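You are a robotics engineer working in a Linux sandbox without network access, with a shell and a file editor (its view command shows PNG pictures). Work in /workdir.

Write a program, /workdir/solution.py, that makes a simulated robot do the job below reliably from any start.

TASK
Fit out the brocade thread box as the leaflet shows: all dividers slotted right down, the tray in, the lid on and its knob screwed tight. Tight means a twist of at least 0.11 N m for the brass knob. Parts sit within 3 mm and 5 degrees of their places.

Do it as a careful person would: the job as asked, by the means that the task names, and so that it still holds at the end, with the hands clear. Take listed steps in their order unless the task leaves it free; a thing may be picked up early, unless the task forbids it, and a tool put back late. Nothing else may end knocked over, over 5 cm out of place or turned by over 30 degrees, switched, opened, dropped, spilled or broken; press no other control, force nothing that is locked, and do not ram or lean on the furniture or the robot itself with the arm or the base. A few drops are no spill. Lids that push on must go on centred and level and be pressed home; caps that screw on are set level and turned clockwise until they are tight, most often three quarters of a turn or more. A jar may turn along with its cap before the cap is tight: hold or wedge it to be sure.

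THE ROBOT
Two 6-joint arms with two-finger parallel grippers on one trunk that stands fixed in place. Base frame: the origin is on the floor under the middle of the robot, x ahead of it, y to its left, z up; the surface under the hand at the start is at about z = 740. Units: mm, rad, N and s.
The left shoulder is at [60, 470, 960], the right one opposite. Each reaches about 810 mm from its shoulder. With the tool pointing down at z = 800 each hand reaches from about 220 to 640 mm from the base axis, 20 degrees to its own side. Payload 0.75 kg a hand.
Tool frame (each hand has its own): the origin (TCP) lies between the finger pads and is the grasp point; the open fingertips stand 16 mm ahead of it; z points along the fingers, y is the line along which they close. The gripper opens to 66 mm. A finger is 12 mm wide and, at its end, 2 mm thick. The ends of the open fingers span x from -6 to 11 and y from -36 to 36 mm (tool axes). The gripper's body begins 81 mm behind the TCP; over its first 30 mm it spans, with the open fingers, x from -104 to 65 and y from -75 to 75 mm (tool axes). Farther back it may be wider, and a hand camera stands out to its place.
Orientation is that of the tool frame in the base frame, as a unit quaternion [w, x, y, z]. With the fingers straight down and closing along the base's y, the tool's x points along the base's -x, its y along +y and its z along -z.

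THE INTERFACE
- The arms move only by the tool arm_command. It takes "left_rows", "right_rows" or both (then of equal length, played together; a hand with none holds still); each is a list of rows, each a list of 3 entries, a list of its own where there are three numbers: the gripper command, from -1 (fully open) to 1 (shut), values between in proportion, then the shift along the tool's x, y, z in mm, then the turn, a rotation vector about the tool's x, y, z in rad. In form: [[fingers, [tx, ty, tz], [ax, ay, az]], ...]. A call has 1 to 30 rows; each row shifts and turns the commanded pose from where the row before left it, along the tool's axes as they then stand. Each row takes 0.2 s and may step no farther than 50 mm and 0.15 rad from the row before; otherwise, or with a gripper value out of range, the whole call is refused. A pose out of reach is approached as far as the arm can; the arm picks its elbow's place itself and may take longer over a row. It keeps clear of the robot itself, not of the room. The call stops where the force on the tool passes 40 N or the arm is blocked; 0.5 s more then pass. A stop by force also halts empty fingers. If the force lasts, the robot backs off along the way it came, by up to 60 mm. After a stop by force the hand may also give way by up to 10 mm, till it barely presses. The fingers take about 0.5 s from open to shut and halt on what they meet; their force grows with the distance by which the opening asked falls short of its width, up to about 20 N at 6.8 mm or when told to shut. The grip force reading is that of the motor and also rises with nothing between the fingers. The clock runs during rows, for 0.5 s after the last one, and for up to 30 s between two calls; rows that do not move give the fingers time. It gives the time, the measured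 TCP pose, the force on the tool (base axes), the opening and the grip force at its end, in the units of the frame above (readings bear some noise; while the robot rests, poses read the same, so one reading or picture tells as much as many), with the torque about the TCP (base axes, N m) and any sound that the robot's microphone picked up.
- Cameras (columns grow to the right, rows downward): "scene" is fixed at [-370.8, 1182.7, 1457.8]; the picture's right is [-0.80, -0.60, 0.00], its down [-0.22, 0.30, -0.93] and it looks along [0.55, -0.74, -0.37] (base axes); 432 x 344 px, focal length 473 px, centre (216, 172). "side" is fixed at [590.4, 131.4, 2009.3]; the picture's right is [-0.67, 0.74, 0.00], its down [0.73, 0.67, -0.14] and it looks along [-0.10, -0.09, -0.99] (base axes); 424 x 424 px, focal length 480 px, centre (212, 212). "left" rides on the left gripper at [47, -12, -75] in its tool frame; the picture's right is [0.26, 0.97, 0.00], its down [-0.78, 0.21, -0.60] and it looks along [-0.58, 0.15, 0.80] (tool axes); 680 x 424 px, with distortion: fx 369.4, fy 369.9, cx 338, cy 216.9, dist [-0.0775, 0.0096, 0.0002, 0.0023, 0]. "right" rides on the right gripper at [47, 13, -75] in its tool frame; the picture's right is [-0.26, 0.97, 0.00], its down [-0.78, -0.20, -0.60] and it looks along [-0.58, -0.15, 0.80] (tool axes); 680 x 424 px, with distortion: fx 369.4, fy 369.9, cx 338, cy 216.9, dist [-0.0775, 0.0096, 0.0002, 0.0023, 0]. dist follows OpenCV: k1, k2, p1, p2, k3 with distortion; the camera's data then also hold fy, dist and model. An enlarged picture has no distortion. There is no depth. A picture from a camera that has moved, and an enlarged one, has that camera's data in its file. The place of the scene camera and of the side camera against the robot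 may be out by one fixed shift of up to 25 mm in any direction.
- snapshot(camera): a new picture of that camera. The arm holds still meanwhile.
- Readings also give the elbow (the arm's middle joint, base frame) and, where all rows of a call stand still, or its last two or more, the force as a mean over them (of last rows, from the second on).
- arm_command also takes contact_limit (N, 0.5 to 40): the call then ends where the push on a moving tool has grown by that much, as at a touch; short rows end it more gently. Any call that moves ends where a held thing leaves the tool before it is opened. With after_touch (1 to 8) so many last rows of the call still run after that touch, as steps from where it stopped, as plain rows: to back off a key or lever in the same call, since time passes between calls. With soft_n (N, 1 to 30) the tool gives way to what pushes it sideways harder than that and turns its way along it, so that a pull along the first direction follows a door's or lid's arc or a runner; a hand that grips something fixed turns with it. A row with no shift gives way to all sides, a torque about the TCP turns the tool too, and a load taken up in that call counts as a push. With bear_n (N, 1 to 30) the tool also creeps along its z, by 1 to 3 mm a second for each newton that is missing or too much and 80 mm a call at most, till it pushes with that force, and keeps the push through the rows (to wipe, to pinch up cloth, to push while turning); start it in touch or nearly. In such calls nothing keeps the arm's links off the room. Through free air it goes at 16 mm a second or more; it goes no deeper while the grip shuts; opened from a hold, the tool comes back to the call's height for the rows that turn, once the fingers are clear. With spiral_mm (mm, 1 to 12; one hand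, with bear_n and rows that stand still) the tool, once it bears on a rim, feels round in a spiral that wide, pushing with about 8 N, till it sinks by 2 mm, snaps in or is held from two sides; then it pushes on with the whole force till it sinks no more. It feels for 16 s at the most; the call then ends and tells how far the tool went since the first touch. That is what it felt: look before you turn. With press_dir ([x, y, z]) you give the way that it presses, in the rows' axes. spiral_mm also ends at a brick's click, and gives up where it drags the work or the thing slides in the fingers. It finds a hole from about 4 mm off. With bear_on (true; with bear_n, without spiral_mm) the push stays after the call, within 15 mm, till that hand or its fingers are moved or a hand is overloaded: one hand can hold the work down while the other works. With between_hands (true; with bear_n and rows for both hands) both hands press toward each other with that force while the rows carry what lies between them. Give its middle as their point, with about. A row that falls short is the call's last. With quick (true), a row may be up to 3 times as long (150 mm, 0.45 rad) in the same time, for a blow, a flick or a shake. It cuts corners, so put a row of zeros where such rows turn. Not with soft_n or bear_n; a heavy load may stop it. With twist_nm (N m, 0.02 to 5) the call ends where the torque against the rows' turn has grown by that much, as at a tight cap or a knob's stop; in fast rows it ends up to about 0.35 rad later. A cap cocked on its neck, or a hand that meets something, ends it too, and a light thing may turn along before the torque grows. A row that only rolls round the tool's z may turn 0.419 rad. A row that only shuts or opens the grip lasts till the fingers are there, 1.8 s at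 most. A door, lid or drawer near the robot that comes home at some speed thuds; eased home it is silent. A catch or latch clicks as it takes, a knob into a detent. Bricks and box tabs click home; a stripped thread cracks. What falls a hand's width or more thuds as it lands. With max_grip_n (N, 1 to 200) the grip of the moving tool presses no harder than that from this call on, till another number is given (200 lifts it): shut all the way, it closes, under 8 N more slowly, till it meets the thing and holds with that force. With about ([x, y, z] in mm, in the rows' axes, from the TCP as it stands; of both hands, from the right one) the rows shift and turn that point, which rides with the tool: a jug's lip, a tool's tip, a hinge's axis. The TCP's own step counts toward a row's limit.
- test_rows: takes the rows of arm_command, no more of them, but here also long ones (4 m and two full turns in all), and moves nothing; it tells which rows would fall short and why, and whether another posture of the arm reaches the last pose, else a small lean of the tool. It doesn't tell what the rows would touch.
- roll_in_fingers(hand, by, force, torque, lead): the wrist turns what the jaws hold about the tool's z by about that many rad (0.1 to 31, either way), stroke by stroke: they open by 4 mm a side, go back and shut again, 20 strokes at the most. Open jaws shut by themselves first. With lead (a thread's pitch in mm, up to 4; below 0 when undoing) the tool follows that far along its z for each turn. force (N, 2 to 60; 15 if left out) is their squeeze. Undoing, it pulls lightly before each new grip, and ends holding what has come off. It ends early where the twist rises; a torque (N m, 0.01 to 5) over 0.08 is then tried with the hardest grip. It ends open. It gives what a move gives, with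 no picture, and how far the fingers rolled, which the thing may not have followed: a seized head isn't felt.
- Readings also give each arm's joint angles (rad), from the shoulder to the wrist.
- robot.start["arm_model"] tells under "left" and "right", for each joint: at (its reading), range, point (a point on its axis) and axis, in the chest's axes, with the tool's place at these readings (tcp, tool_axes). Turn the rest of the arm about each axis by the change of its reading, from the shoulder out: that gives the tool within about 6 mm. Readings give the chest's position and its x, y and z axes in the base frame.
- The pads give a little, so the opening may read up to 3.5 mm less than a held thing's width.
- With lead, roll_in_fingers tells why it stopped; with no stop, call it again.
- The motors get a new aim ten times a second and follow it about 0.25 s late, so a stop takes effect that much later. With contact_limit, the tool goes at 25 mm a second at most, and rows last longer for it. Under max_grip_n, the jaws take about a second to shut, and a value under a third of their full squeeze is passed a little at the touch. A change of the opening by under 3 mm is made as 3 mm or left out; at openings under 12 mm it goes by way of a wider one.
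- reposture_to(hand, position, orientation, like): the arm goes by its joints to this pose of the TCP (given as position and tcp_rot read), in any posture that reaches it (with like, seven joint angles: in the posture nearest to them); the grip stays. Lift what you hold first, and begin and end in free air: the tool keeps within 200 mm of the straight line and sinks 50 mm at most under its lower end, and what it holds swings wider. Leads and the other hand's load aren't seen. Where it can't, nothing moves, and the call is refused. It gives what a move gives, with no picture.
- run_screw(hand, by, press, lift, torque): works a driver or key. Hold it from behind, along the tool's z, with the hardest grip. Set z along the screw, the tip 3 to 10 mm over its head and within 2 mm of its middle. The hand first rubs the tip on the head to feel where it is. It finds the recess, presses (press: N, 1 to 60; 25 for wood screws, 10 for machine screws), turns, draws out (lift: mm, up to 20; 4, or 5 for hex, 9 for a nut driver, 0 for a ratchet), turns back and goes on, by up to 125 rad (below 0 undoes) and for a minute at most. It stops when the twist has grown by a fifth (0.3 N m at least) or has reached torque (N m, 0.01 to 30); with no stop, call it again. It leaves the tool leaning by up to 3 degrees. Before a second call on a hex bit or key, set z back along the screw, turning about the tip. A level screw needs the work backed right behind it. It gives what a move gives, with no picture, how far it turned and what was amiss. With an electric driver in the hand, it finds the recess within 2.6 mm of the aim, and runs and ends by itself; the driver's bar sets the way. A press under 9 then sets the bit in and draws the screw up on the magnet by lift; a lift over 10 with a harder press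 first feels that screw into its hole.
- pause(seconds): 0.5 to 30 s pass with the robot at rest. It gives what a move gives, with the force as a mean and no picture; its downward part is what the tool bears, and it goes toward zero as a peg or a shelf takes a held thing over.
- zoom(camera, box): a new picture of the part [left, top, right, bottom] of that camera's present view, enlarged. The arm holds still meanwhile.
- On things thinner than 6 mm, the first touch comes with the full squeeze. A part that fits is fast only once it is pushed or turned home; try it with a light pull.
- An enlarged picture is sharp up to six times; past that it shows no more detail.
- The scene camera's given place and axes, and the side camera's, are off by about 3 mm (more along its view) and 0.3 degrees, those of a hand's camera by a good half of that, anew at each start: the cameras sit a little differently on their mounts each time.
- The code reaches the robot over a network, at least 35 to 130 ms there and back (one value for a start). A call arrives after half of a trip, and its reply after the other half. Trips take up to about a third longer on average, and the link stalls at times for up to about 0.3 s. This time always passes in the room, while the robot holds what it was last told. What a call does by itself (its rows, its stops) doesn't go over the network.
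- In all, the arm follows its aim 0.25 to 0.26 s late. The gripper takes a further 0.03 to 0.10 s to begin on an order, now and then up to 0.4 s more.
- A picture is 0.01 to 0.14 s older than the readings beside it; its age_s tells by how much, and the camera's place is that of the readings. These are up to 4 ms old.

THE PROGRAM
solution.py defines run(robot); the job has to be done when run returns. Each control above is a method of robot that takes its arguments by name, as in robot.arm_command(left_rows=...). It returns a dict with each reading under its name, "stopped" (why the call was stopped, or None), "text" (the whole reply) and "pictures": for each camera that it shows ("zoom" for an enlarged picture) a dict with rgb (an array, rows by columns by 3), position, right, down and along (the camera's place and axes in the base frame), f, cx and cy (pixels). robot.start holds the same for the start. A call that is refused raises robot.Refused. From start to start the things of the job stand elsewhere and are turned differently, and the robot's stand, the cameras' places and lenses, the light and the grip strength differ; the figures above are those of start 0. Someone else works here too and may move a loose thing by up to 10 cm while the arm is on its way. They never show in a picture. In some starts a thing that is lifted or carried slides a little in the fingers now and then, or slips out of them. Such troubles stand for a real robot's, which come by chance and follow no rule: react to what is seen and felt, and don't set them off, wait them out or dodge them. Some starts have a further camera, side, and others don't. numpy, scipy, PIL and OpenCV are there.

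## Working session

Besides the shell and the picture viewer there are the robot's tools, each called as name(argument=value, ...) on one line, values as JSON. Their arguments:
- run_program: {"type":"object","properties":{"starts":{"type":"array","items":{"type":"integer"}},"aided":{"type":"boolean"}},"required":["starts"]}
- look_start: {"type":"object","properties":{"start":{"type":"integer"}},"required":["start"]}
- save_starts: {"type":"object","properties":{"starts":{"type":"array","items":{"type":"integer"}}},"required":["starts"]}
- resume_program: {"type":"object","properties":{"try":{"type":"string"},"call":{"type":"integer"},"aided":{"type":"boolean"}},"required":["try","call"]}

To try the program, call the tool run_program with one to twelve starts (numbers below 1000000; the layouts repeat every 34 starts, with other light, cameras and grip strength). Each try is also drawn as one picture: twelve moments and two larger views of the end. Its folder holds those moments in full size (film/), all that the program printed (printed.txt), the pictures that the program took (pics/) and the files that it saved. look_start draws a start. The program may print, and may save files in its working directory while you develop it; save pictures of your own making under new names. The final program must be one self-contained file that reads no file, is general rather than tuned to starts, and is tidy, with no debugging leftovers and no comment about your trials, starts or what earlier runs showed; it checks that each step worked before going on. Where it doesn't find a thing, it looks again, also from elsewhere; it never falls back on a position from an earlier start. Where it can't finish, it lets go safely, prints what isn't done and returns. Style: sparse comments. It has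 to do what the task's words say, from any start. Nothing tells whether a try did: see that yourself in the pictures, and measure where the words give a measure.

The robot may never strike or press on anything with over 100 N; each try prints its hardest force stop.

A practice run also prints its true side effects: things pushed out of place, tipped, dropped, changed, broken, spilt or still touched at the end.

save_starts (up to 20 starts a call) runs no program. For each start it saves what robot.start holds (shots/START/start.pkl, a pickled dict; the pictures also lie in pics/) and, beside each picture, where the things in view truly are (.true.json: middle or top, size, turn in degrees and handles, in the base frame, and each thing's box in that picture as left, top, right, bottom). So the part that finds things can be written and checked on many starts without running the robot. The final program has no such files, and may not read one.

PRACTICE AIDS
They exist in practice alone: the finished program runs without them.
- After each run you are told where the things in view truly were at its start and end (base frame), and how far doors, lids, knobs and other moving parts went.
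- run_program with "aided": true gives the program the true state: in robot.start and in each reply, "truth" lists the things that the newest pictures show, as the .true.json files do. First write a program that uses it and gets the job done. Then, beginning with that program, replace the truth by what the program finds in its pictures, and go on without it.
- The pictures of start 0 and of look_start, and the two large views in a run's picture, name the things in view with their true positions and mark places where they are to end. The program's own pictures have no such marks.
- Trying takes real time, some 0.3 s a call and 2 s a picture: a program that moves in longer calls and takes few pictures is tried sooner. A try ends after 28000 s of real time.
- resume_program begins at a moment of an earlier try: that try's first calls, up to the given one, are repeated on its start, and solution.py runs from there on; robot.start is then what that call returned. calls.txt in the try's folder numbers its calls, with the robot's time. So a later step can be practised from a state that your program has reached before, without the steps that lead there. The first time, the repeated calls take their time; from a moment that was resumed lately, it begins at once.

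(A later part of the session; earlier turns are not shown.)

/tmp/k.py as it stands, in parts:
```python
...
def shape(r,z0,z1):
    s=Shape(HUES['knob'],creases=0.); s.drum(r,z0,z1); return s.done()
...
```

```bash
cd /workdir && for s in 200 202 203 204 205 207; do echo "=== $s"; grep -E "DROP|LOST|CHECKPOINT.*tray|=====.*tray" runs/101_start$s/log.txt | cut -c1-220 | head -9; done; echo; grep -A40 "DROPPED IS" runs/101_start200/log.txt | head -60 | cut -c1-200
```

```text
=== 200
 654.4 c340 CHECKPOINT 340 tray
 654.4 c340 ===== tray right cost 7.1 lean 12
 692.7 c359 DROP AT (0, -90) 0 [ -2.4 -94.2 122.5] yaw -0.6 tilt 1.1
 695.9 c362 LOST let go on purpose
 703.0 c366 DROPPED? 75 [462.1 -22.6 785.9] yaw 71.8 tilt 44.9
 717.6 c372 DROPPED IS [461.6 -23.5 787.3] yaw 72.0 tilt 45.4 False [([463.0, -23.0, 799.0], 45, 72.0)] [470.4 -26.3 796.5]
 717.6 c372 ===== tray right cost 47.3 lean 36
 723.1 c375 LOST the tray is not where it was
 727.1 c378 DROPPED? 79 [462.2 -23.1 785.9] yaw 71.9 tilt 44.9
=== 202
 655.2 c337 LOST the cross is not where it was
 756.8 c383 CHECKPOINT 383 tray
 756.8 c383 ===== tray right cost 12.3 lean 18
 791.2 c401 DROP AT (-3, 4) 2 [ -5.9   1.  121.3] yaw 1.8 tilt 0.4
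 809.6 c419 ===== tray left cost 6.8 lean 9
 842.2 c437 DROP AT (0, -90) 0 [  9.1 -69.6 123. ] yaw -0.1 tilt 0.8
 845.6 c440 LOST let go on purpose
 853.1 c444 DROPPED? 88 [502.8  33.6 781.6] yaw 74.5 tilt 45.0
 868.9 c450 DROPPED IS [501.2  37.4 788.7] yaw 74.8 tilt 45.5 False [([517.0, 35.0, 800.0], 45, 75.0)] [510.2  34.9 797.8]
=== 203
 633.7 c328 CHECKPOINT 328 tray
 633.7 c328 ===== tray right cost 7.0 lean 12
 672.8 c346 DROP AT (-110, 0) 0 [-114.1   -3.8  119. ] yaw 179.8 tilt 0.5
 675.8 c349 LOST let go on purpose
 682.9 c353 DROPPED? 75 [ 278.8 -114.3  793.1] yaw -114.0 tilt 31.9
 698.2 c359 DROPPED IS [ 277.8 -114.8  793.7] yaw -114.1 tilt 32.5 False [([282.0, -118.0, 806.0], 32, 67.0)] [ 274.9 -121.2  804.7]
=== 204
 781.8 c390 CHECKPOINT 390 tray
 781.8 c390 ===== tray right cost 7.7 lean 12
 820.5 c409 DROP AT (-90, -70) -15 [-96.  -72.1 118.4] yaw -15.3 tilt 0.9
 823.7 c412 LOST let go on purpose
 831.2 c416 DROPPED? 79 [ 411.3 -151.8  784.3] yaw 60.5 tilt 43.6
 846.2 c422 DROPPED IS [ 411.  -152.2  787.2] yaw 60.6 tilt 44.1 False [([421.0, -153.0, 799.0], 44, -119.0)] [ 418.9 -156.6  796.5]
 846.2 c422 ===== tray right cost 2.1 lean 9
 857.1 c427 LOST the tray is not where it was
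 865.1 c431 DROPPED? 83 [ 411.1 -151.5  784.8] yaw 60.4 tilt 43.7
=== 205
 706.6 c364 CHECKPOINT 364 tray
 706.6 c364 ===== tray right cost 9.6 lean 18
 743.7 c383 DROP AT (-110, 0) 0 [-113.9   -1.9  121.2] yaw 0.0 tilt 0.7
 747.1 c386 LOST let go on purpose
 754.2 c390 DROPPED? 77 [358.3 -85.9 794.8] yaw -104.1 tilt 33.8
 770.1 c396 DROPPED IS [358.3 -86.1 796. ] yaw -103.9 tilt 34.9 False [([356.0, -89.0, 809.0], 35, -103.0)] [356.1 -93.2 806.7]
=== 207
 713.7 c364 CHECKPOINT 364 tray
 713.7 c364 ===== tray right cost 4.5 lean 6
 747.4 c382 DROP AT (-90, -70) -15 [-92.5 -68.6 119.7] yaw -14.7 tilt 0.2
 750.6 c385 LOST let go on purpose
 757.8 c389 DROPPED? 77 [ 433.  -140.9  786.1] yaw 56.1 tilt 38.5
 772.4 c395 DROPPED IS [ 433.  -140.4  786.2] yaw 56.3 tilt 38.8 False [([438.0, -145.0, 795.0], 39, 57.0)] [ 439.8 -144.8  796.4]
 772.4 c395 ===== tray right cost 1.7 lean 9
 783.0 c400 LOST the tray is not where it was
 790.3 c404 DROPPED? 81 [ 432.3 -139.5  786.6] yaw 56.3 tilt 38.7

 717.6 c372 DROPPED IS [461.6 -23.5 787.3] yaw 72.0 tilt 45.4 False [([463.0, -23.0, 799.0], 45, 72.0)] [470.4 -26.3 796.5]
 717.6 c372 ===== tray right cost 47.3 lean 36
 717.6 c372 aside 54.49630527631204 [ 395.  -315.   744.3] yaw 90.0 tilt 0.0
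 723.1 c375   fit v078 tray 0.43/242/458 [461.3 -22.7 787.3] yaw 72.0 tilt 45.6 step [ 0.7  0.3 -0.4] [ 0.2 -0.1  0.1] true [463.0, -23.0] 745.0 72.0 45
 723.1 c375 LOST the tray is not where it was
 727.1 c378   fit v079 tray 0.36/136/336 [359.6   6.3 807.5] yaw 72.1 tilt 3.7 step [-5.9  2.4 19.2] [ 2.  -3.1  0.3] true [463.0, -23.0] 745.0 72.0 45
 727.1 c378   fit v079 tray 0.21/90/300 [415.7 -56.9 744.2] yaw 159.8 tilt 12.8 step [ 1.9  7.9 -0.1] [11.3  6.1 -2.8] true [463.0, -23.0] 745.0 72.0 45
 727.1 c378   fit v079 tray 0.26/81/208 [431.5  -0.3 743. ] yaw 71.8 tilt 3.9 step [ 0.2 -1.6 -1.2] [ 3.4  1.8 -0.2] true [463.0, -23.0] 745.0 72.0 45
 727.1 c378   fit v079 tray 0.29/85/200 [445.7  41.2 740. ] yaw 73.1 tilt 1.5 step [ 0.3  4.4 -4.3] [ 0.9 -1.2 -4.9] true [463.0, -23.0] 745.0 72.0 45
 727.1 c378   fit v079 tray 0.25/85/223 [430.1  -2.7 746.8] yaw 71.5 tilt 3.3 step [16.5  5.3  2.6] [ 1.8  2.8 -0.5] true [463.0, -23.0] 745.0 72.0 45
 727.1 c378   fit v079 tray 0.26/95/303 [520.4 206.3 740.9] yaw 8.0 tilt 10.8 step [-8.9  7.3 -3.3] [9.7 4.8 1.6] true [463.0, -23.0] 745.0 72.0 45
 727.1 c378   fit v079 tray 0.35/101/200 [ 579.3 -280.4  743.8] yaw 95.8 tilt 7.4 step [-1.4 -9.2 -0.5] [ 2.4 -7.  -0. ] true [463.0, -23.0] 745.0 72.0 45
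 727.1 c378   fit v079 tray 0.36/151/310 [ 585.4 -263.8  756.4] yaw 98.0 tilt 6.5 step [-4.3 -5.  12.1] [ 4.  -5.1  2.2] true [463.0, -23.0] 745.0 72.0 45
 727.1 c378   fit v079 tray 0.36/83/195 [ 592.7 -275.1  747. ] yaw 99.9 tilt 8.9 step [ 4.6 -3.2  2.7] [ 0.7 -8.9  3.9] true [463.0, -23.0] 745.0 72.0 45
 727.1 c378   fit v079 tray 0.35/182/447 [416.6 -25.8 826.1] yaw 71.9 tilt 6.9 step [-3.5 -8.1  3.8] [-6.8 -1.  -0.2] true [463.0, -23.0] 745.0 72.0 45
 727.1 c378   fit v079 tray 0.29/139/382 [373.4  -9.7 825. ] yaw 72.0 tilt 2.9 step [-1.8  6.3  2.8] [2.1 2.  0. ] true [463.0, -23.0] 745.0 72.0 45
 727.1 c378   fit v079 tray 0.28/134/388 [374.4  -6.7 820.3] yaw 72.0 tilt 2.8 step [-17.6   0.2  -2. ] [ 2.7  0.6 -0.1] true [463.0, -23.0] 745.0 72.0 45
 727.1 c378   fit v079 tray 0.19/100/458 [415.  -36.3 819.1] yaw 72.1 tilt 8.8 step [ 4.7 -4.1 -3.2] [-8.8  1.2 -5.9] true [463.0, -23.0] 745.0 72.0 45
 727.1 c378   fit v079 tray 0.24/139/443 [388.7 -41.3 831.9] yaw 161.2 tilt 7.1 step [0.8 1.6 9.6] [ 7.1 -0.  -0.8] true [463.0, -23.0] 745.0 72.0 45
 727.1 c378   fit v079 tray 0.22/115/429 [376.7 -62.6 840.5] yaw 162.5 tilt 8.4 step [ 2.7  3.3 18.2] [ 1.2  8.3 -5.5] true [463.0, -23.0] 745.0 72.0 45
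 727.1 c378   fit v079 tray 0.27/139/435 [422.9  -6.5 826.8] yaw 72.1 tilt 7.5 step [-5.3 -4.7  4.5] [-7.  -2.8 -0.1] true [463.0, -23.0] 745.0 72.0 45
 727.1 c378   fit v079 tray 0.36/140/341 [359.3   5.8 808.9] yaw 72.2 tilt 3.9 step [  9.   -6.2 -13.4] [ 3.  -2.5  6.2] true [463.0, -23.0] 745.0 72.0 45
 727.1 c378   fit v079 tray 0.68/416/477 [462.2 -23.1 785.9] yaw 71.9 tilt 44.9 step [-1.8 -1.5 -2.5] [ 0.9  0.  -0. ] true [463.0, -23.0] 745.0 72.0 45
 727.1 c378   fit v079 tray 0.45/89/184 [450.9  61.1 830.8] yaw 28.5 tilt 53.4 step [-4.8 11.8 -7.4] [-9.8 -1.5  0.7] true [463.0, -23.0] 745.0 72.0 45
 727.1 c378   fit v079 tray 0.55/134/239 [453.4  87.1 814.2] yaw 16.0 tilt 53.6 step [  2.8  -4.2 -10.2] [-9.1 -2.8  2.3] true [463.0, -23.0] 745.0 72.0 45
 727.1 c378   fit v079 tray 0.34/128/319 [465.8 131.  806. ] yaw 100.2 tilt 53.4 step [16.3  8.6  2.7] [-2.7 -2.1  0. ] true [463.0, -23.0] 745.0 72.0 45
 727.1 c378   fit v079 tray 0.40/245/461 [449.5 -27.9 822.7] yaw 63.6 tilt 50.7 step [14.2 -6.1 -4.2] [-3.4 -4.3 11.8] true [463.0, -23.0] 745.0 72.0 45
 727.1 c378   fit v079 tray 0.44/274/467 [454.8 -24.4 808.2] yaw 66.1 tilt 48.1 step [ 14.  -20.1  -8.1] [-5.6 -6.2  8.6] true [463.0, -23.0] 745.0 72.0 45
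 727.1 c378   fit v079 tray 0.34/121/265 [464.8 116.2 811.3] yaw 90.3 tilt 62.0 step [1.8 1.6 2.5] [ 6.9 -7.  -0.9] true [463.0, -23.0] 745.0 72.0 45
 727.1 c378   fit v079 tray 0.35/45/128 [481.8 -30.7 841.1] yaw 40.4 tilt 53.7 step [-0.8  5.2  7.7] [-9.  -0.1 -1.1] true [463.0, -23.0] 745.0 72.0 45
 727.1 c378   fit v079 tray 0.44/52/122 [437.3 166.4 815. ] yaw 102.5 tilt 44.1 step [-2.4 -4.4  5.3] [ 4.3 -0.1  0.4] true [463.0, -23.0] 745.0 72.0 45
 727.1 c378   fit v079 tray 0.68/417/477 [461.8 -23.4 786.9] yaw 71.9 tilt 45.0 step [  0.1 -14.7  -2. ] [0.9 0.2 8.8] true [463.0, -23.0] 745.0 72.0 45
 727.1 c378 DROPPED? 79 [462.2 -23.1 785.9] yaw 71.9 tilt 44.9
 742.2 c384   fit v080 tray 0.53/605/948 [461.6 -23.3 787.6] yaw 72.0 tilt 45.3 step [-0.4  1.5  0.8] [0.4 0.1 0. ] true [463.0, -23.0] 745.0 72.0 45
 742.2 c384   fit v080 tray 0.53/605/948 [461.6 -23.3 787.6] yaw 72.0 tilt 45.3 step [-0.4  1.5  0.8] [0.4 0.1 0. ] true [463.0, -23.0] 745.0 72.0 45
 742.2 c384   fit v080 tray 0.53/605/948 [461.6 -23.3 787.6] yaw 72.0 tilt 45.3 step [-0.4  1.5  0.8] [0.4 0.1 0. ] true [463.0, -23.0] 745.0 72.0 45
 742.2 c384 DROPPED IS [461.6 -23.3 787.6] yaw 72.0 tilt 45.3 False [([463.0, -23.0, 799.0], 45, 72.0)] [470.4 -26.1 796.7]
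 742.2 c384 ===== tray right cost 47.2 lean 36
 742.2 c384 aside 54.442293774587675 [ 395.  -315.   744.3] yaw 90.0 tilt 0.0
 747.8 c387   fit v082 tray 0.44/244/458 [461. -23. 787.] yaw 72.0 tilt 45.7 step [ 0.1  0.1 -0.8] [ 0.4 -0.   0.1] true [463.0, -23.0] 745.0 72.0 45
 747.8 c387 LOST the tray is not where it was
 751.6 c390   fit v083 tray 0.37/141/336 [359.2   6.4 807.3] yaw 72.2 tilt 3.8 step [-6.   2.8 19. ] [ 2.1 -3.1  0.4] true [463.0, -23.0] 745.0 72.0 45
 751.6 c390   fit v083 tray 0.24/90/273 [423.8 -45.5 730.7] yaw 159.9 tilt 10.1 step [ -2.2  -5.4 -13.6] [ 7.7  6.5 -2.5] true [463.0, -23.0] 745.0 72.0 45
 751.6 c390   fit v083 tray 0.25/82/224 [430.6   0.7 745.2] yaw 71.6 tilt 5.0 step [ 0.9 -0.4  0.9] [ 4.7  1.7 -0.5] true [463.0, -23.0] 745.0 72.0 45
 751.6 c390   fit v083 tray 0.36/137/293 [ 587.  -264.6  754.2] yaw 96.5 tilt 4.9 step [-5.3 -6.5  9.9] [ 3.8 -3.1  0.6] true [463.0, -23.0] 745.0 72.0 45
 751.6 c390   fit v083 tray 0.31/91/205 [444.8  41.4 741.6] yaw 72.7 tilt 1.0 step [ 0.3  5.4 -2.7] [ 0.9  0.5 -5.3] true [463.0, -23.0] 745.0 72.0 45
 751.6 c390   fit v083 tray 0.37/101/224 [ 572.9 -275.   741.7] yaw 92.0 tilt 3.3 step [ 5.  -2.9 -2.5] [3.  1.1 1.9] true [463.0, -23.0] 745.0 72.0 45
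 751.6 c390   fit v083 tray 0.29/183/442 [448.  -19.4 773.8] yaw 71.7 tilt 6.2 step [  6.1 -16.9  29.5] [-5.6  2.7 -0.2] true [463.0, -23.0] 745.0 72.0 45
 751.6 c390   fit v083 tray 0.25/89/311 [517.6 203.1 737.9] yaw 4.4 tilt 0.1 step [-12.4   3.1  -6.4] [-0.   0.1  4.4] true [463.0, -23.0] 745.0 72.0 45
 751.6 c390   fit v083 tray 0.36/130/277 [ 595.9 -280.8  743.4] yaw 94.1 tilt 2.3 step [-1.4 -5.8 -0.9] [ 1.6 -1.7 -1.9] true [463.0, -23.0] 745.0 72.0 45
 751.6 c390   fit v083 tray 0.36/182/445 [416.7 -23.7 825.8] yaw 71.4 tilt 6.4 step [-1.5 -7.5  3.6] [-6.   2.1 -0.4] true [463.0, -23.0] 745.0 72.0 45
 751.6 c390   fit v083 tray 0.31/143/378 [373.1  -9.7 824.6] yaw 72.0 tilt 2.8 step [-1.8  6.6  2.4] [ 1.9  2.  -0. ] true [463.0, -23.0] 745.0 72.0 45
 751.6 c390   fit v083 tray 0.30/140/374 [373.4  -8.8 823.5] yaw 72.0 tilt 2.7 step [-20.    0.5   1.2] [ 2.2  1.6 -0.1] true [463.0, -23.0] 745.0 72.0 45
 751.6 c390   fit v083 tray 0.26/160/444 [387.3 -41.3 831.4] yaw 159.1 tilt 16.0 step [-7.2 -1.7  9.1] [14.7  6.3  2.3] true [463.0, -23.0] 745.0 72.0 45
 751.6 c390   fit v083 tray 0.23/109/428 [376.1 -63.2 839.8] yaw 162.5 tilt 7.6 step [ 3.1  4.  17.5] [ 1.   7.6 -5.6] true [463.0, -23.0] 745.0 72.0 45
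 751.6 c390   fit v083 tray 0.36/137/337 [358.9   5.7 808.8] yaw 72.2 tilt 3.9 step [  8.8  -5.8 -13.5] [ 3.1 -2.5  6.3] true [463.0, -23.0] 745.0 72.0 45
 751.6 c390   fit v083 tray 0.30/156/455 [412.2 -39.3 823.5] yaw 71.6 tilt 7.4 step [ 1.2 -2.   1.2] [-6.9  2.7 -6.3] true [463.0, -23.0] 745.0 72.0 45
 751.6 c390   fit v083 tray 0.30/141/415 [426.5   4.7 823.7] yaw 70.8 tilt 9.5 step [ 6.5 -4.7  1.4] [-6.7  6.7 -0.8] true [463.0, -23.0] 745.0 72.0 45
 751.6 c390   fit v083 tray 0.68/423/477 [461.9 -22.9 785.7] yaw 71.9 tilt 44.9 step [-1.7 -1.4 -2.9] [ 0.9  0.1 -0. ] true [463.0, -23.0] 745.0 72.0 45
 751.6 c390   fit v083 tray 0.48/64/120 [453.2  59.8 828.6] yaw 25.6 tilt 53.6 step [-2.1  9.6 -6.9] [-9.1 -1.6 -1. ] true [463.0, -23.0] 745.0 72.0 45
```

```bash
cd /workdir && python3 - <<'E'
import cv2, numpy as np, glob
ims=[]
for s in (200,202,203,204,205,207):
    fs=sorted(glob.glob(f'runs/101_start{s}/film/*'))
    print(s,[f.split('/')[-1] for f in fs][-3:])
    im=cv2.imread(fs[-1]); print(im.shape); ims.append(cv2.resize(im,(640,int(640*im.shape[0]/im.shape[1]))))
h=min(i.shape[0] for i in ims); ims=[i[:h] for i in ims]
cv2.imwrite('/tmp/m.png',np.vstack([np.hstack(ims[:3]),np.hstack(ims[3:])]))
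E
```

```text
200 ['09_722s.png', '10_811s.png', '11_883s.png']
(400, 640, 3)
202 ['09_695s.png', '10_819s.png', '11_907s.png']
(400, 640, 3)
203 ['09_509s.png', '10_705s.png', '11_705s.png']
(400, 640, 3)
204 ['09_841s.png', '10_993s.png', '11_1060s.png']
(400, 640, 3)
205 ['09_680s.png', '10_754s.png', '11_810s.png']
(400, 640, 3)
207 ['09_767s.png', '10_900s.png', '11_981s.png']
(400, 640, 3)
```

View /tmp/m.png

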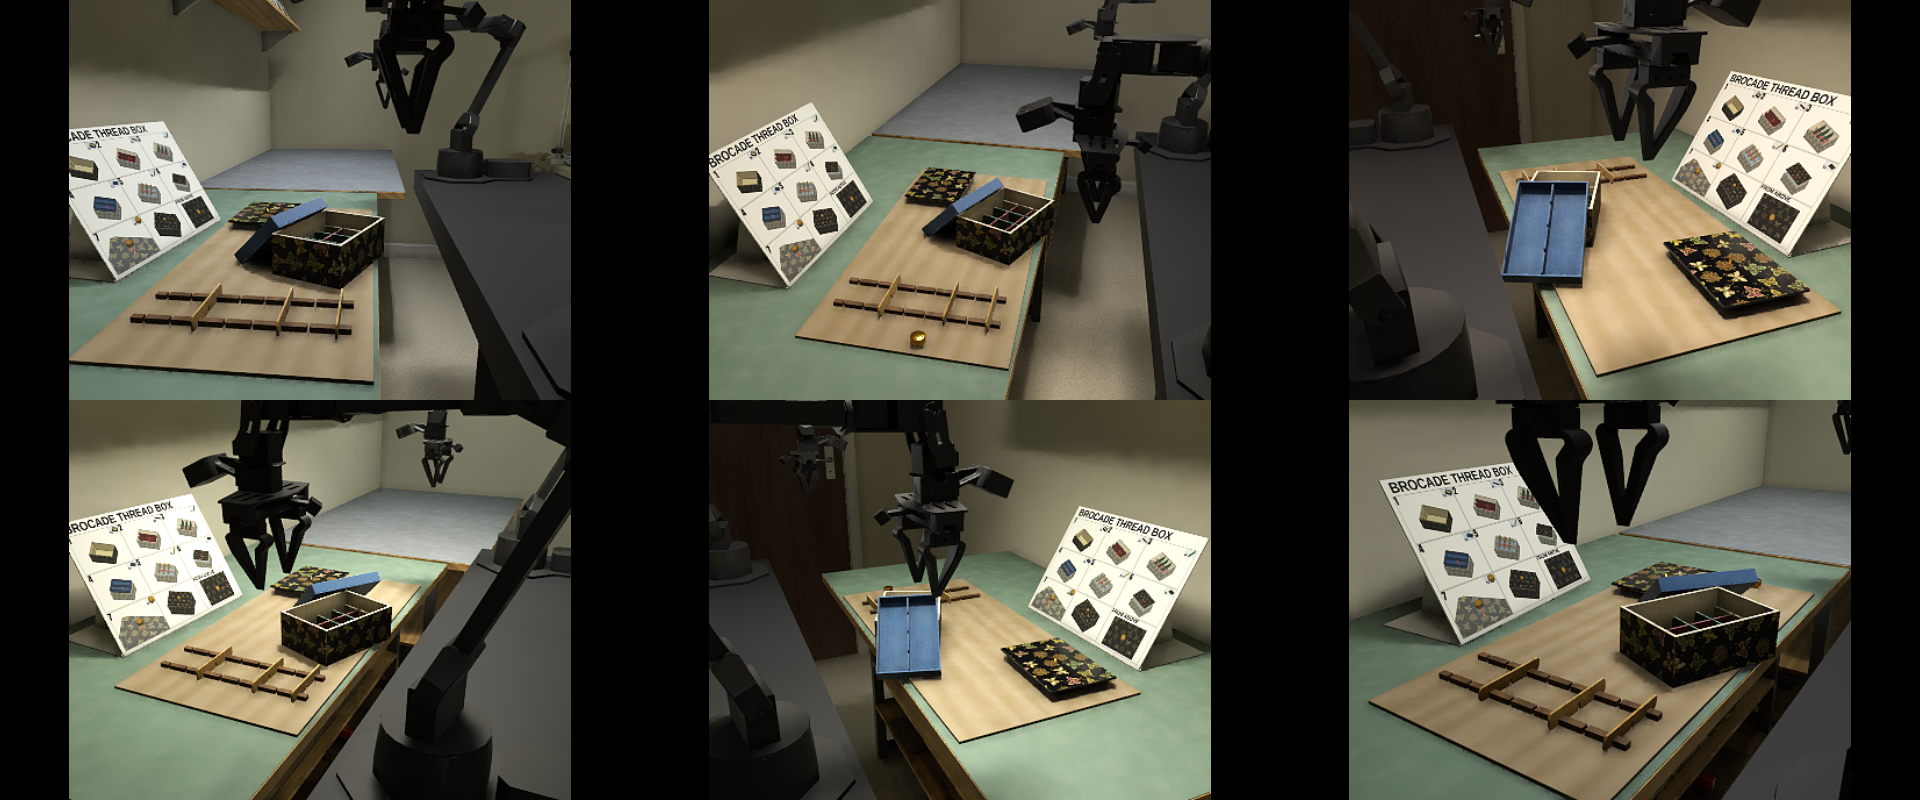

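```bash
cd /workdir && for s in 200 204 207; do echo == $s; grep -B2 "LOST the tray is not" runs/101_start$s/log.txt | cut -c1-170 | head -8; done; echo; grep -E "KNOB|stroke|tighten|LEANS|tug|STOPPED|TEXT" runs/101_start201/log.txt | cut -c1-250 | tail -40
```

```text
== 200
 717.6 c372 aside 54.49630527631204 [ 395.  -315.   744.3] yaw 90.0 tilt 0.0
 723.1 c375   fit v078 tray 0.43/242/458 [461.3 -22.7 787.3] yaw 72.0 tilt 45.6 step [ 0.7  0.3 -0.4] [ 0.2 -0.1  0.1] true [463.0, -23.0] 745.0 72.0 45
 723.1 c375 LOST the tray is not where it was
--
 742.2 c384 aside 54.442293774587675 [ 395.  -315.   744.3] yaw 90.0 tilt 0.0
 747.8 c387   fit v082 tray 0.44/244/458 [461. -23. 787.] yaw 72.0 tilt 45.7 step [ 0.1  0.1 -0.8] [ 0.4 -0.   0.1] true [463.0, -23.0] 745.0 72.0 45
 747.8 c387 LOST the tray is not where it was
--
== 204
 846.2 c422 ===== tray right cost 2.1 lean 9
 857.1 c427   fit v082 tray 0.42/237/485 [ 410.4 -152.3  787.9] yaw 60.7 tilt 44.1 step [-0.3  0.8  0.2] [-0.   0.   0.1] true [421.0, -153.0] 745.0 -119.0 44
 857.1 c427 LOST the tray is not where it was
--
 880.4 c437 ===== tray right cost 2.1 lean 9
 891.4 c442   fit v086 tray 0.43/263/483 [ 411.8 -156.5  790.2] yaw 61.5 tilt 43.4 step [-3.9  0.3  4.6] [-0.8  1.3 -0.1] true [421.0, -153.0] 745.0 -119.0 44
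 891.4 c442 LOST the tray is not where it was
--
== 207
 772.4 c395 ===== tray right cost 1.7 lean 9
 783.0 c400   fit v080 tray 0.44/250/484 [ 433.5 -137.9  787.4] yaw 55.4 tilt 38.0 step [2.3 1.4 0.3] [-0.8 -1.  -0.3] true [438.0, -145.0] 745.0 57.0 39
 783.0 c400 LOST the tray is not where it was
--
 805.1 c410 ===== tray right cost 1.7 lean 9
 815.8 c415   fit v084 tray 0.44/253/483 [ 433.9 -140.5  789.6] yaw 56.2 tilt 38.2 step [0.2 1.4 2.5] [-0.6 -0.1  0. ] true [438.0, -145.0] 745.0 57.0 39
 815.8 c415 LOST the tray is not where it was
--

 179.9 c99 KNOB IS knob [366.1 -99.2 744.9] yaw 0.0 tilt 0.0 [0.97, 0.94, 0.85, 0.96] -0.25 [([362.0, -100.0, 755.0], 0, 83.0)]
1285.4 c650 LEANS lid [2, 0, 3] [0, 0, 0] [0, 0] [0] [0]
1407.8 c713 LEANS knob [2, 0, 0] [0, 0, 0] [0, 0] [0] [0]
1457.2 c736 KNOB stood [-19.3  31.    1.9] t0.3 [-1.9  3.2  0.4] 24.8 true (array([-18.,  29.,  10.]), 0, [351.0, -6.0, 828.0], 0)
1521.8 c773 KNOB over [ 0.3 -0.5 15.5] t0.4 [ 1.9 -2.7 -0.5] 24.4 true (array([ 1.,  0., 26.]), 0, [351.0, -6.0, 828.0], 0)
1526.2 c776 KNOB down [-0.1  0.5  6. ] t0.6 [-1.1  3.6 -2. ] 24.4 true (array([ 0.,  0., 16.]), 0, [351.0, -5.0, 828.0], 0)
1533.6 c779 KNOB turned [ 0.7 -0.8  5.7] t0.3 [-1.1  0.8 -0.1] 24.4 true (array([ 0.,  0., 16.]), 0, [352.0, -6.0, 828.0], 0)
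1539.6 c784 tug 160 lift 4.0 [-0.59  0.1   0.23] [ 0.8 -1.9 -2. ]
1544.2 c787 KNOB caught [ 0.1 -0.1  7.6] t0.3 [-3.8  5.8 -3.2] 24.4 true (array([ 0.,  0., 16.]), 0, [352.0, -6.0, 830.0], 0)
1544.2 c788 LEANS caught [2, 0, 0] [0, 0, 0] [0, 0] [0] [0]
1559.5 c795 stroke False 24.6 0.02 [-2.4  3.4 -0.5] [-0.1 -0.3 19.5]
1580.4 c802 stroke False 25.0 0.05 [ 0.  -0.4  4.1] [ 0.4 -1.5 21.4]
1602.0 c809 stroke False 24.4 0.03 [-2.3  3.4  1.2] [ 0.4 -1.2 22.8]
1628.2 c818 stroke False 24.6 0.03 [-0.7  0.3  8.3] [-0.4 -1.2 21.5]
1652.1 c826 stroke False 25.0 0.03 [-0.2  0.9  8. ] [-0.2 -1.6 20.9]
1683.8 c837 stroke False 24.4 0.05 [-0.8 -0.3  4. ] [ 0.6 -0.9 21.5]
1698.9 c844 STOPPED arm_command stopped in row 14 (left hand): the torque grew by the amount asked; the commanded pose is now the measured one
1698.9 c844 stroke True 24.4 -0.16 [ 1.4 -2.3 -0.2] [ 2.3 -0.7 19. ]
1720.1 c860 tighten [0.0, 0.02, -0.01] [0.17 0.19 0.2  0.21 0.26]
1766.2 c886 LEANS end [1, 0, 6] [0, 0, 0] [0, 0] [0] [0]
1798.0 c903 LEANS tidied [1, 2, 6] [0, 0, 0] [0, 0] [0] [0]
```

```bash
cd /workdir && for d in runs/101_start20[1689]; do echo == $d; grep -E "LEANS|stroke True|tighten" $d/log.txt | cut -c1-220; done; tail -60 runs/101_start201/calls.txt | cut -c1-170
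```

```text
== runs/101_start201
1285.4 c650 LEANS lid [2, 0, 3] [0, 0, 0] [0, 0] [0] [0]
1407.8 c713 LEANS knob [2, 0, 0] [0, 0, 0] [0, 0] [0] [0]
1544.2 c788 LEANS caught [2, 0, 0] [0, 0, 0] [0, 0] [0] [0]
1698.9 c844 stroke True 24.4 -0.16 [ 1.4 -2.3 -0.2] [ 2.3 -0.7 19. ]
1720.1 c860 tighten [0.0, 0.02, -0.01] [0.17 0.19 0.2  0.21 0.26]
1766.2 c886 LEANS end [1, 0, 6] [0, 0, 0] [0, 0] [0] [0]
1798.0 c903 LEANS tidied [1, 2, 6] [0, 0, 0] [0, 0] [0] [0]
== runs/101_start206
1081.2 c556 LEANS lid [0, 0, 0] [0, 0, 0] [0, 0] [0] [0]
1181.9 c605 LEANS knob [0, 0, 0] [0, 0, 0] [0, 0] [0] [0]
1307.3 c676 LEANS caught [0, 0, 0] [0, 0, 0] [0, 0] [0] [0]
1473.7 c736 stroke True 24.8 -0.09 [ 2.8 -2.1  1.8] [ 1.6 -0.9 21.3]
1495.5 c756 tighten [0.01, 0.01, 0.0] [0.06 0.11 0.12 0.14 0.13 0.12 0.22 0.16 0.19 0.28]
1539.4 c782 LEANS end [0, 0, 0] [0, 0, 0] [0, 0] [0] [0]
1577.5 c801 LEANS tidied [0, 0, 0] [0, 0, 0] [0, 0] [0] [0]
== runs/101_start208
1011.1 c520 LEANS lid [2, 0, 4] [0, 0, 0] [0, 0] [0] [0]
1146.0 c587 LEANS knob [0, 1, 0] [0, 0, 0] [0, 0] [0] [0]
1283.3 c663 LEANS caught [0, 1, 0] [0, 0, 0] [0, 0] [0] [0]
1430.6 c717 stroke True 24.6 -0.01 [-3.  -2.4  0.1] [-1.7 -0.6 16. ]
1468.7 c753 tighten [0.01, -0.03, -0.04] [ 0.    0.    0.    0.02  0.04 -0.02  0.01  0.    0.02 -0.01 -0.01 -0.01  0.04 -0.02 -0.03  0.03 -0.02  0.   -0.01  0.01  0.   -0.05  0.01  0.06]
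1515.1 c774 stroke True 24.8 -0.13 [2.8 4.3 3.3] [ 1.   0.8 22. ]
1534.9 c792 tighten [0.01, 0.05, 0.01] [0.12 0.21 0.14 0.15 0.15 0.04 0.14 0.18]
1587.5 c820 LEANS end [0, 1, 0] [0, 0, 0] [0, 0] [0] [0]
1624.2 c838 LEANS tidied [0, 1, 0] [0, 0, 0] [0, 0] [0] [0]
== runs/101_start209
1191.2 c608 LEANS lid [0, 0, 0] [0, 0, 0] [0, 0] [0] [0]
1290.9 c656 LEANS knob [0, 0, 0] [0, 0, 0] [0, 0] [0] [0]
1429.8 c730 LEANS caught [0, 0, 0] [0, 0, 0] [0, 0] [0] [0]
1583.3 c785 stroke True 25.2 -0.16 [-2.1  1.4  0.5] [ 2.3 -1.4 22. ]
1607.6 c806 tighten [0.0, -0.02, 0.02] [0.02 0.06 0.01 0.09 0.1  0.11 0.16 0.18 0.21 0.24]
1654.2 c832 LEANS end [0, 0, 0] [0, 0, 0] [0, 0] [0] [0]
1694.9 c852 LEANS tidied [0, 0, 0] [0, 0, 0] [0, 0] [0] [0]
844 1698.9 s arm_command
845 1700.1 s arm_command
846 1701.9 s arm_command
847 1704.5 s arm_command
848 1707.0 s arm_command
849 1709.6 s arm_command
850 1710.4 s arm_command
851 1711.2 s arm_command
852 1712.0 s arm_command
853 1714.2 s arm_command
854 1715.5 s arm_command
855 1716.3 s arm_command
856 1717.0 s arm_command
857 1717.8 s arm_command
858 1718.5 s arm_command
859 1719.3 s arm_command
860 1720.1 s arm_command
861 1721.3 s arm_command
862 1725.3 s arm_command
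863 1728.4 s arm_command
864 1729.5 s pause
865 1729.6 s snapshot
866 1731.1 s arm_command
867 1732.3 s pause
868 1732.3 s snapshot
869 1733.9 s arm_command
870 1735.1 s pause
871 1735.1 s snapshot
872 1736.5 s arm_command
873 1737.6 s pause
874 1737.7 s snapshot
875 1739.6 s arm_command
876 1744.2 s arm_command
877 1749.0 s arm_command
878 1751.5 s arm_command
879 1752.7 s pause
880 1752.7 s zoom
881 1757.7 s arm_command
882 1762.4 s arm_command
883 1765.0 s arm_command
884 1766.2 s pause
885 1766.2 s zoom
886 1766.5 s snapshot
887 1769.7 s arm_command
888 1770.8 s pause
889 1770.9 s snapshot
890 1774.1 s arm_command
891 1775.1 s arm_command
892 1778.1 s arm_command
893 1780.6 s arm_command
894 1783.2 s arm_command
895 1786.3 s arm_command
896 1787.3 s arm_command
897 1788.9 s arm_command
898 1791.3 s arm_command
899 1792.2 s arm_command
900 1793.8 s arm_command
901 1795.5 s arm_command
902 1798.0 s arm_command
903 1798.0 s snapshot
```

```bash
cd /workdir && grep -l " EV " runs/*/log.txt; python3 - <<'E'
import re,glob,ast,collections
for f in sorted(glob.glob('/workdir/runs/*/log.txt')):
    prev=None; cnt=collections.Counter(); tot=collections.Counter(); out=[]
    for l in open(f):
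        m=re.match(r'\s*(\S+) c(\d+) EV (\S+) (\d+) w(\d+) (\(.*\)) \[',l)
        if not m: continue
        try: e=ast.literal_eval(m.group(6))
        except Exception: continue
        key=m.group(3).split('/')[-2:]+[m.group(4) if 'roll' in m.group(3) and int(m.group(4))>20 else '', 'w'+m.group(5)]
        key=' '.join(key); tot[key]+=1
        if prev and len(e[0])==len(prev[0]) and (e[0]!=prev[0] or e[1]!=prev[1]):
            cnt[key]+=1; out.append((m.group(2),key,prev[0],e[0],prev[1],e[1],prev[4],e[4]))
        prev=e
    if tot:
        print(f,{k:(cnt[k],tot[k]) for k in tot if cnt[k]})
        for o in out[:25]: print('   ',o)
E
```

```text
runs/046_start151/log.txt
runs/067_start174/log.txt
runs/069_start174/log.txt
runs/070_start174/log.txt
runs/071_start174/log.txt
runs/072_start174/log.txt
/workdir/runs/067_start174/log.txt {}
/workdir/runs/069_start174/log.txt {'undo grip  w0': (4, 11), 'undo roll  w0': (1, 22), 'undo roll 21 w0': (1, 11), '_run_code grip  w0': (5, 29), '_run_code roll 29 w0': (2, 19), '_run_code roll  w0': (1, 3)}
    ('577', '_run_code roll 29 w0', [0, 0, 6], [0, 0, 6], [-2, -1, -2], [-2, -2, -2], -87.0, -87.0)
    ('582', 'undo grip  w0', [0, 0, 6], [0, 0, 6], [-2, -2, -2], [-2, -1, -2], -87.0, -87.0)
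    ('593', '_run_code roll 29 w0', [0, 0, 6], [0, 0, 6], [-2, -1, -2], [-2, -2, -2], -87.0, -87.0)
    ('612', 'undo grip  w0', [0, 0, 6], [0, 0, 6], [-2, -2, -2], [-2, -1, -2], -87.0, -87.0)
    ('702', '_run_code grip  w0', [0, 0, 6], [0, 0, 6], [-2, -1, -2], [-2, -2, -3], -87.0, -86.0)
    ('707', '_run_code grip  w0', [0, 0, 6], [0, 0, 5], [-2, -2, -3], [-2, -2, -3], -86.0, -86.0)
    ('712', '_run_code grip  w0', [0, 0, 5], [0, 0, 4], [-2, -2, -3], [-2, -2, -3], -86.0, -86.0)
    ('752', 'undo grip  w0', [0, 0, 4], [0, 1, 4], [-2, -2, -3], [-2, -2, -3], -86.0, -86.0)
    ('754', 'undo roll 21 w0', [0, 1, 4], [0, 0, 4], [-2, -2, -3], [-2, -2, -3], -86.0, -86.0)
    ('760', '_run_code grip  w0', [0, 0, 4], [0, 0, 4], [-2, -2, -3], [-2, -2, -2], -86.0, -86.0)
    ('766', 'undo grip  w0', [0, 0, 4], [0, 0, 4], [-2, -2, -2], [-2, -2, -3], -86.0, -86.0)
    ('769', 'undo roll  w0', [0, 0, 4], [0, 0, 4], [-2, -2, -3], [-2, -2, -2], -86.0, -86.0)
    ('787', '_run_code grip  w0', [0, 0, 4], [0, 0, 3], [-2, -2, -2], [-2, -2, -2], -86.0, -86.0)
    ('788', '_run_code roll  w0', [0, 0, 3], [0, 0, 3], [-2, -2, -2], [-2, -2, -3], -86.0, -86.0)
/workdir/runs/070_start174/log.txt {'wind roll  w37': (2, 4), 'undo roll  w0': (2, 4)}
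    ('555', 'undo roll  w0', [0, 0, 6], [0, 0, 6], [-2, -1, -2], [-2, -2, -3], -87.0, -86.0)
    ('557', 'wind roll  w37', [0, 0, 6], [0, 0, 6], [-2, -2, -3], [-3, -2, -3], -86.0, -86.0)
    ('561', 'undo roll  w0', [0, 0, 6], [0, 0, 6], [-3, -2, -3], [-2, -2, -3], -86.0, -86.0)
    ('563', 'wind roll  w37', [0, 0, 6], [0, 0, 6], [-2, -2, -3], [-2, -2, -2], -86.0, -85.0)
/workdir/runs/071_start174/log.txt {'wind roll  w37': (2, 7), 'undo roll  w0': (1, 3), '_run_code soft  w0': (1, 4), '_run_code roll  w0': (3, 19), '_run_code grip  w37': (1, 4)}
    ('557', 'undo roll  w0', [0, 0, 6], [0, 0, 6], [-2, -1, -2], [-3, -2, -3], -87.0, -86.0)
    ('569', '_run_code soft  w0', [0, 0, 6], [0, 0, 6], [-3, -2, -3], [-2, -2, -3], -86.0, -86.0)
    ('571', '_run_code roll  w0', [0, 0, 6], [0, 0, 6], [-2, -2, -3], [-3, -2, -3], -86.0, -86.0)
    ('578', '_run_code roll  w0', [0, 0, 6], [0, 0, 6], [-3, -2, -3], [-2, -2, -2], -86.0, -87.0)
    ('580', 'wind roll  w37', [0, 0, 6], [0, 0, 6], [-2, -2, -2], [-2, -1, -2], -87.0, -87.0)
    ('585', '_run_code roll  w0', [0, 0, 6], [0, 2, 6], [-2, -1, -2], [-2, -2, -3], -87.0, -89.0)
    ('586', '_run_code grip  w37', [0, 2, 6], [0, 0, 6], [-2, -2, -3], [-2, -2, -3], -89.0, -89.0)
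    ('607', 'wind roll  w37', [0, 0, 6], [0, 0, 6], [-2, -2, -3], [-2, -2, -2], -83.0, -85.0)
/workdir/runs/072_start174/log.txt {'wind roll  w37': (1, 25), 'clasp grip  w0': (2, 50), 'undo roll  w0': (2, 5), 'undo roll 21 w0': (2, 10), 'unclasp roll  w0': (5, 25), '_run_code roll 28 w0': (3, 10), 'tighten roll  w0': (3, 42)}
    ('558', 'undo roll  w0', [0, 0, 6], [0, 0, 6], [-2, -1, -2], [-3, -2, -3], -87.0, -86.0)
    ('564', 'clasp grip  w0', [0, 0, 6], [0, 0, 5], [-3, -2, -3], [-3, -2, -3], -86.0, -86.0)
    ('575', '_run_code roll 28 w0', [0, 0, 5], [0, 0, 5], [-3, -2, -3], [-2, -1, -2], -86.0, -87.0)
    ('576', 'unclasp roll  w0', [0, 0, 5], [0, 0, 5], [-2, -1, -2], [-3, -2, -3], -87.0, -86.0)
    ('584', '_run_code roll 28 w0', [0, 0, 5], [0, 0, 6], [-3, -2, -3], [-2, -2, -3], -86.0, -86.0)
    ('587', 'wind roll  w37', [0, 0, 6], [0, 0, 5], [-2, -2, -3], [-2, -2, -3], -86.0, -86.0)
    ('602', 'unclasp roll  w0', [0, 0, 5], [0, 0, 5], [-2, -2, -3], [-2, -1, -2], -86.0, -87.0)
    ('613', 'undo roll  w0', [0, 0, 5], [0, 0, 5], [-2, -1, -2], [-2, -2, -3], -87.0, -86.0)
    ('668', 'unclasp roll  w0', [0, 0, 5], [0, 0, 5], [-2, -2, -3], [-1, -2, -2], -86.0, -87.0)
    ('736', 'undo roll 21 w0', [0, 0, 5], [0, 0, 5], [-1, -2, -2], [-1, -1, -2], -87.0, -87.0)
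    ('744', '_run_code roll 28 w0', [0, 0, 5], [0, 0, 5], [-1, -1, -2], [-1, -2, -2], -87.0, -87.0)
    ('763', 'clasp grip  w0', [0, 0, 5], [0, 0, 4], [-1, -2, -2], [-1, -2, -2], -87.0, -87.0)
    ('779', 'tighten roll  w0', [0, 0, 4], [0, 0, 4], [-1, -2, -2], [-1, -2, -3], -87.0, -87.0)
    ('780', 'unclasp roll  w0', [0, 0, 4], [0, 0, 4], [-1, -2, -3], [-1, -2, -2], -87.0, -88.0)
    ('788', 'undo roll 21 w0', [0, 0, 4], [0, 0, 4], [-1, -2, -2], [-1, -1, -2], -88.0, -88.0)
    ('832', 'tighten roll  w0', [0, 0, 4], [0, 0, 4], [-1, -1, -2], [-1, -2, -2], -88.0, -88.0)
    ('834', 'tighten roll  w0', [0, 0, 4], [0, 0, 4], [-1, -2, -2], [-2, -2, -3], -88.0, -88.0)
    ('838', 'unclasp roll  w0', [0, 0, 4], [0, 0, 4], [-2, -2, -3], [-1, -1, -2], -88.0, -89.0)
```

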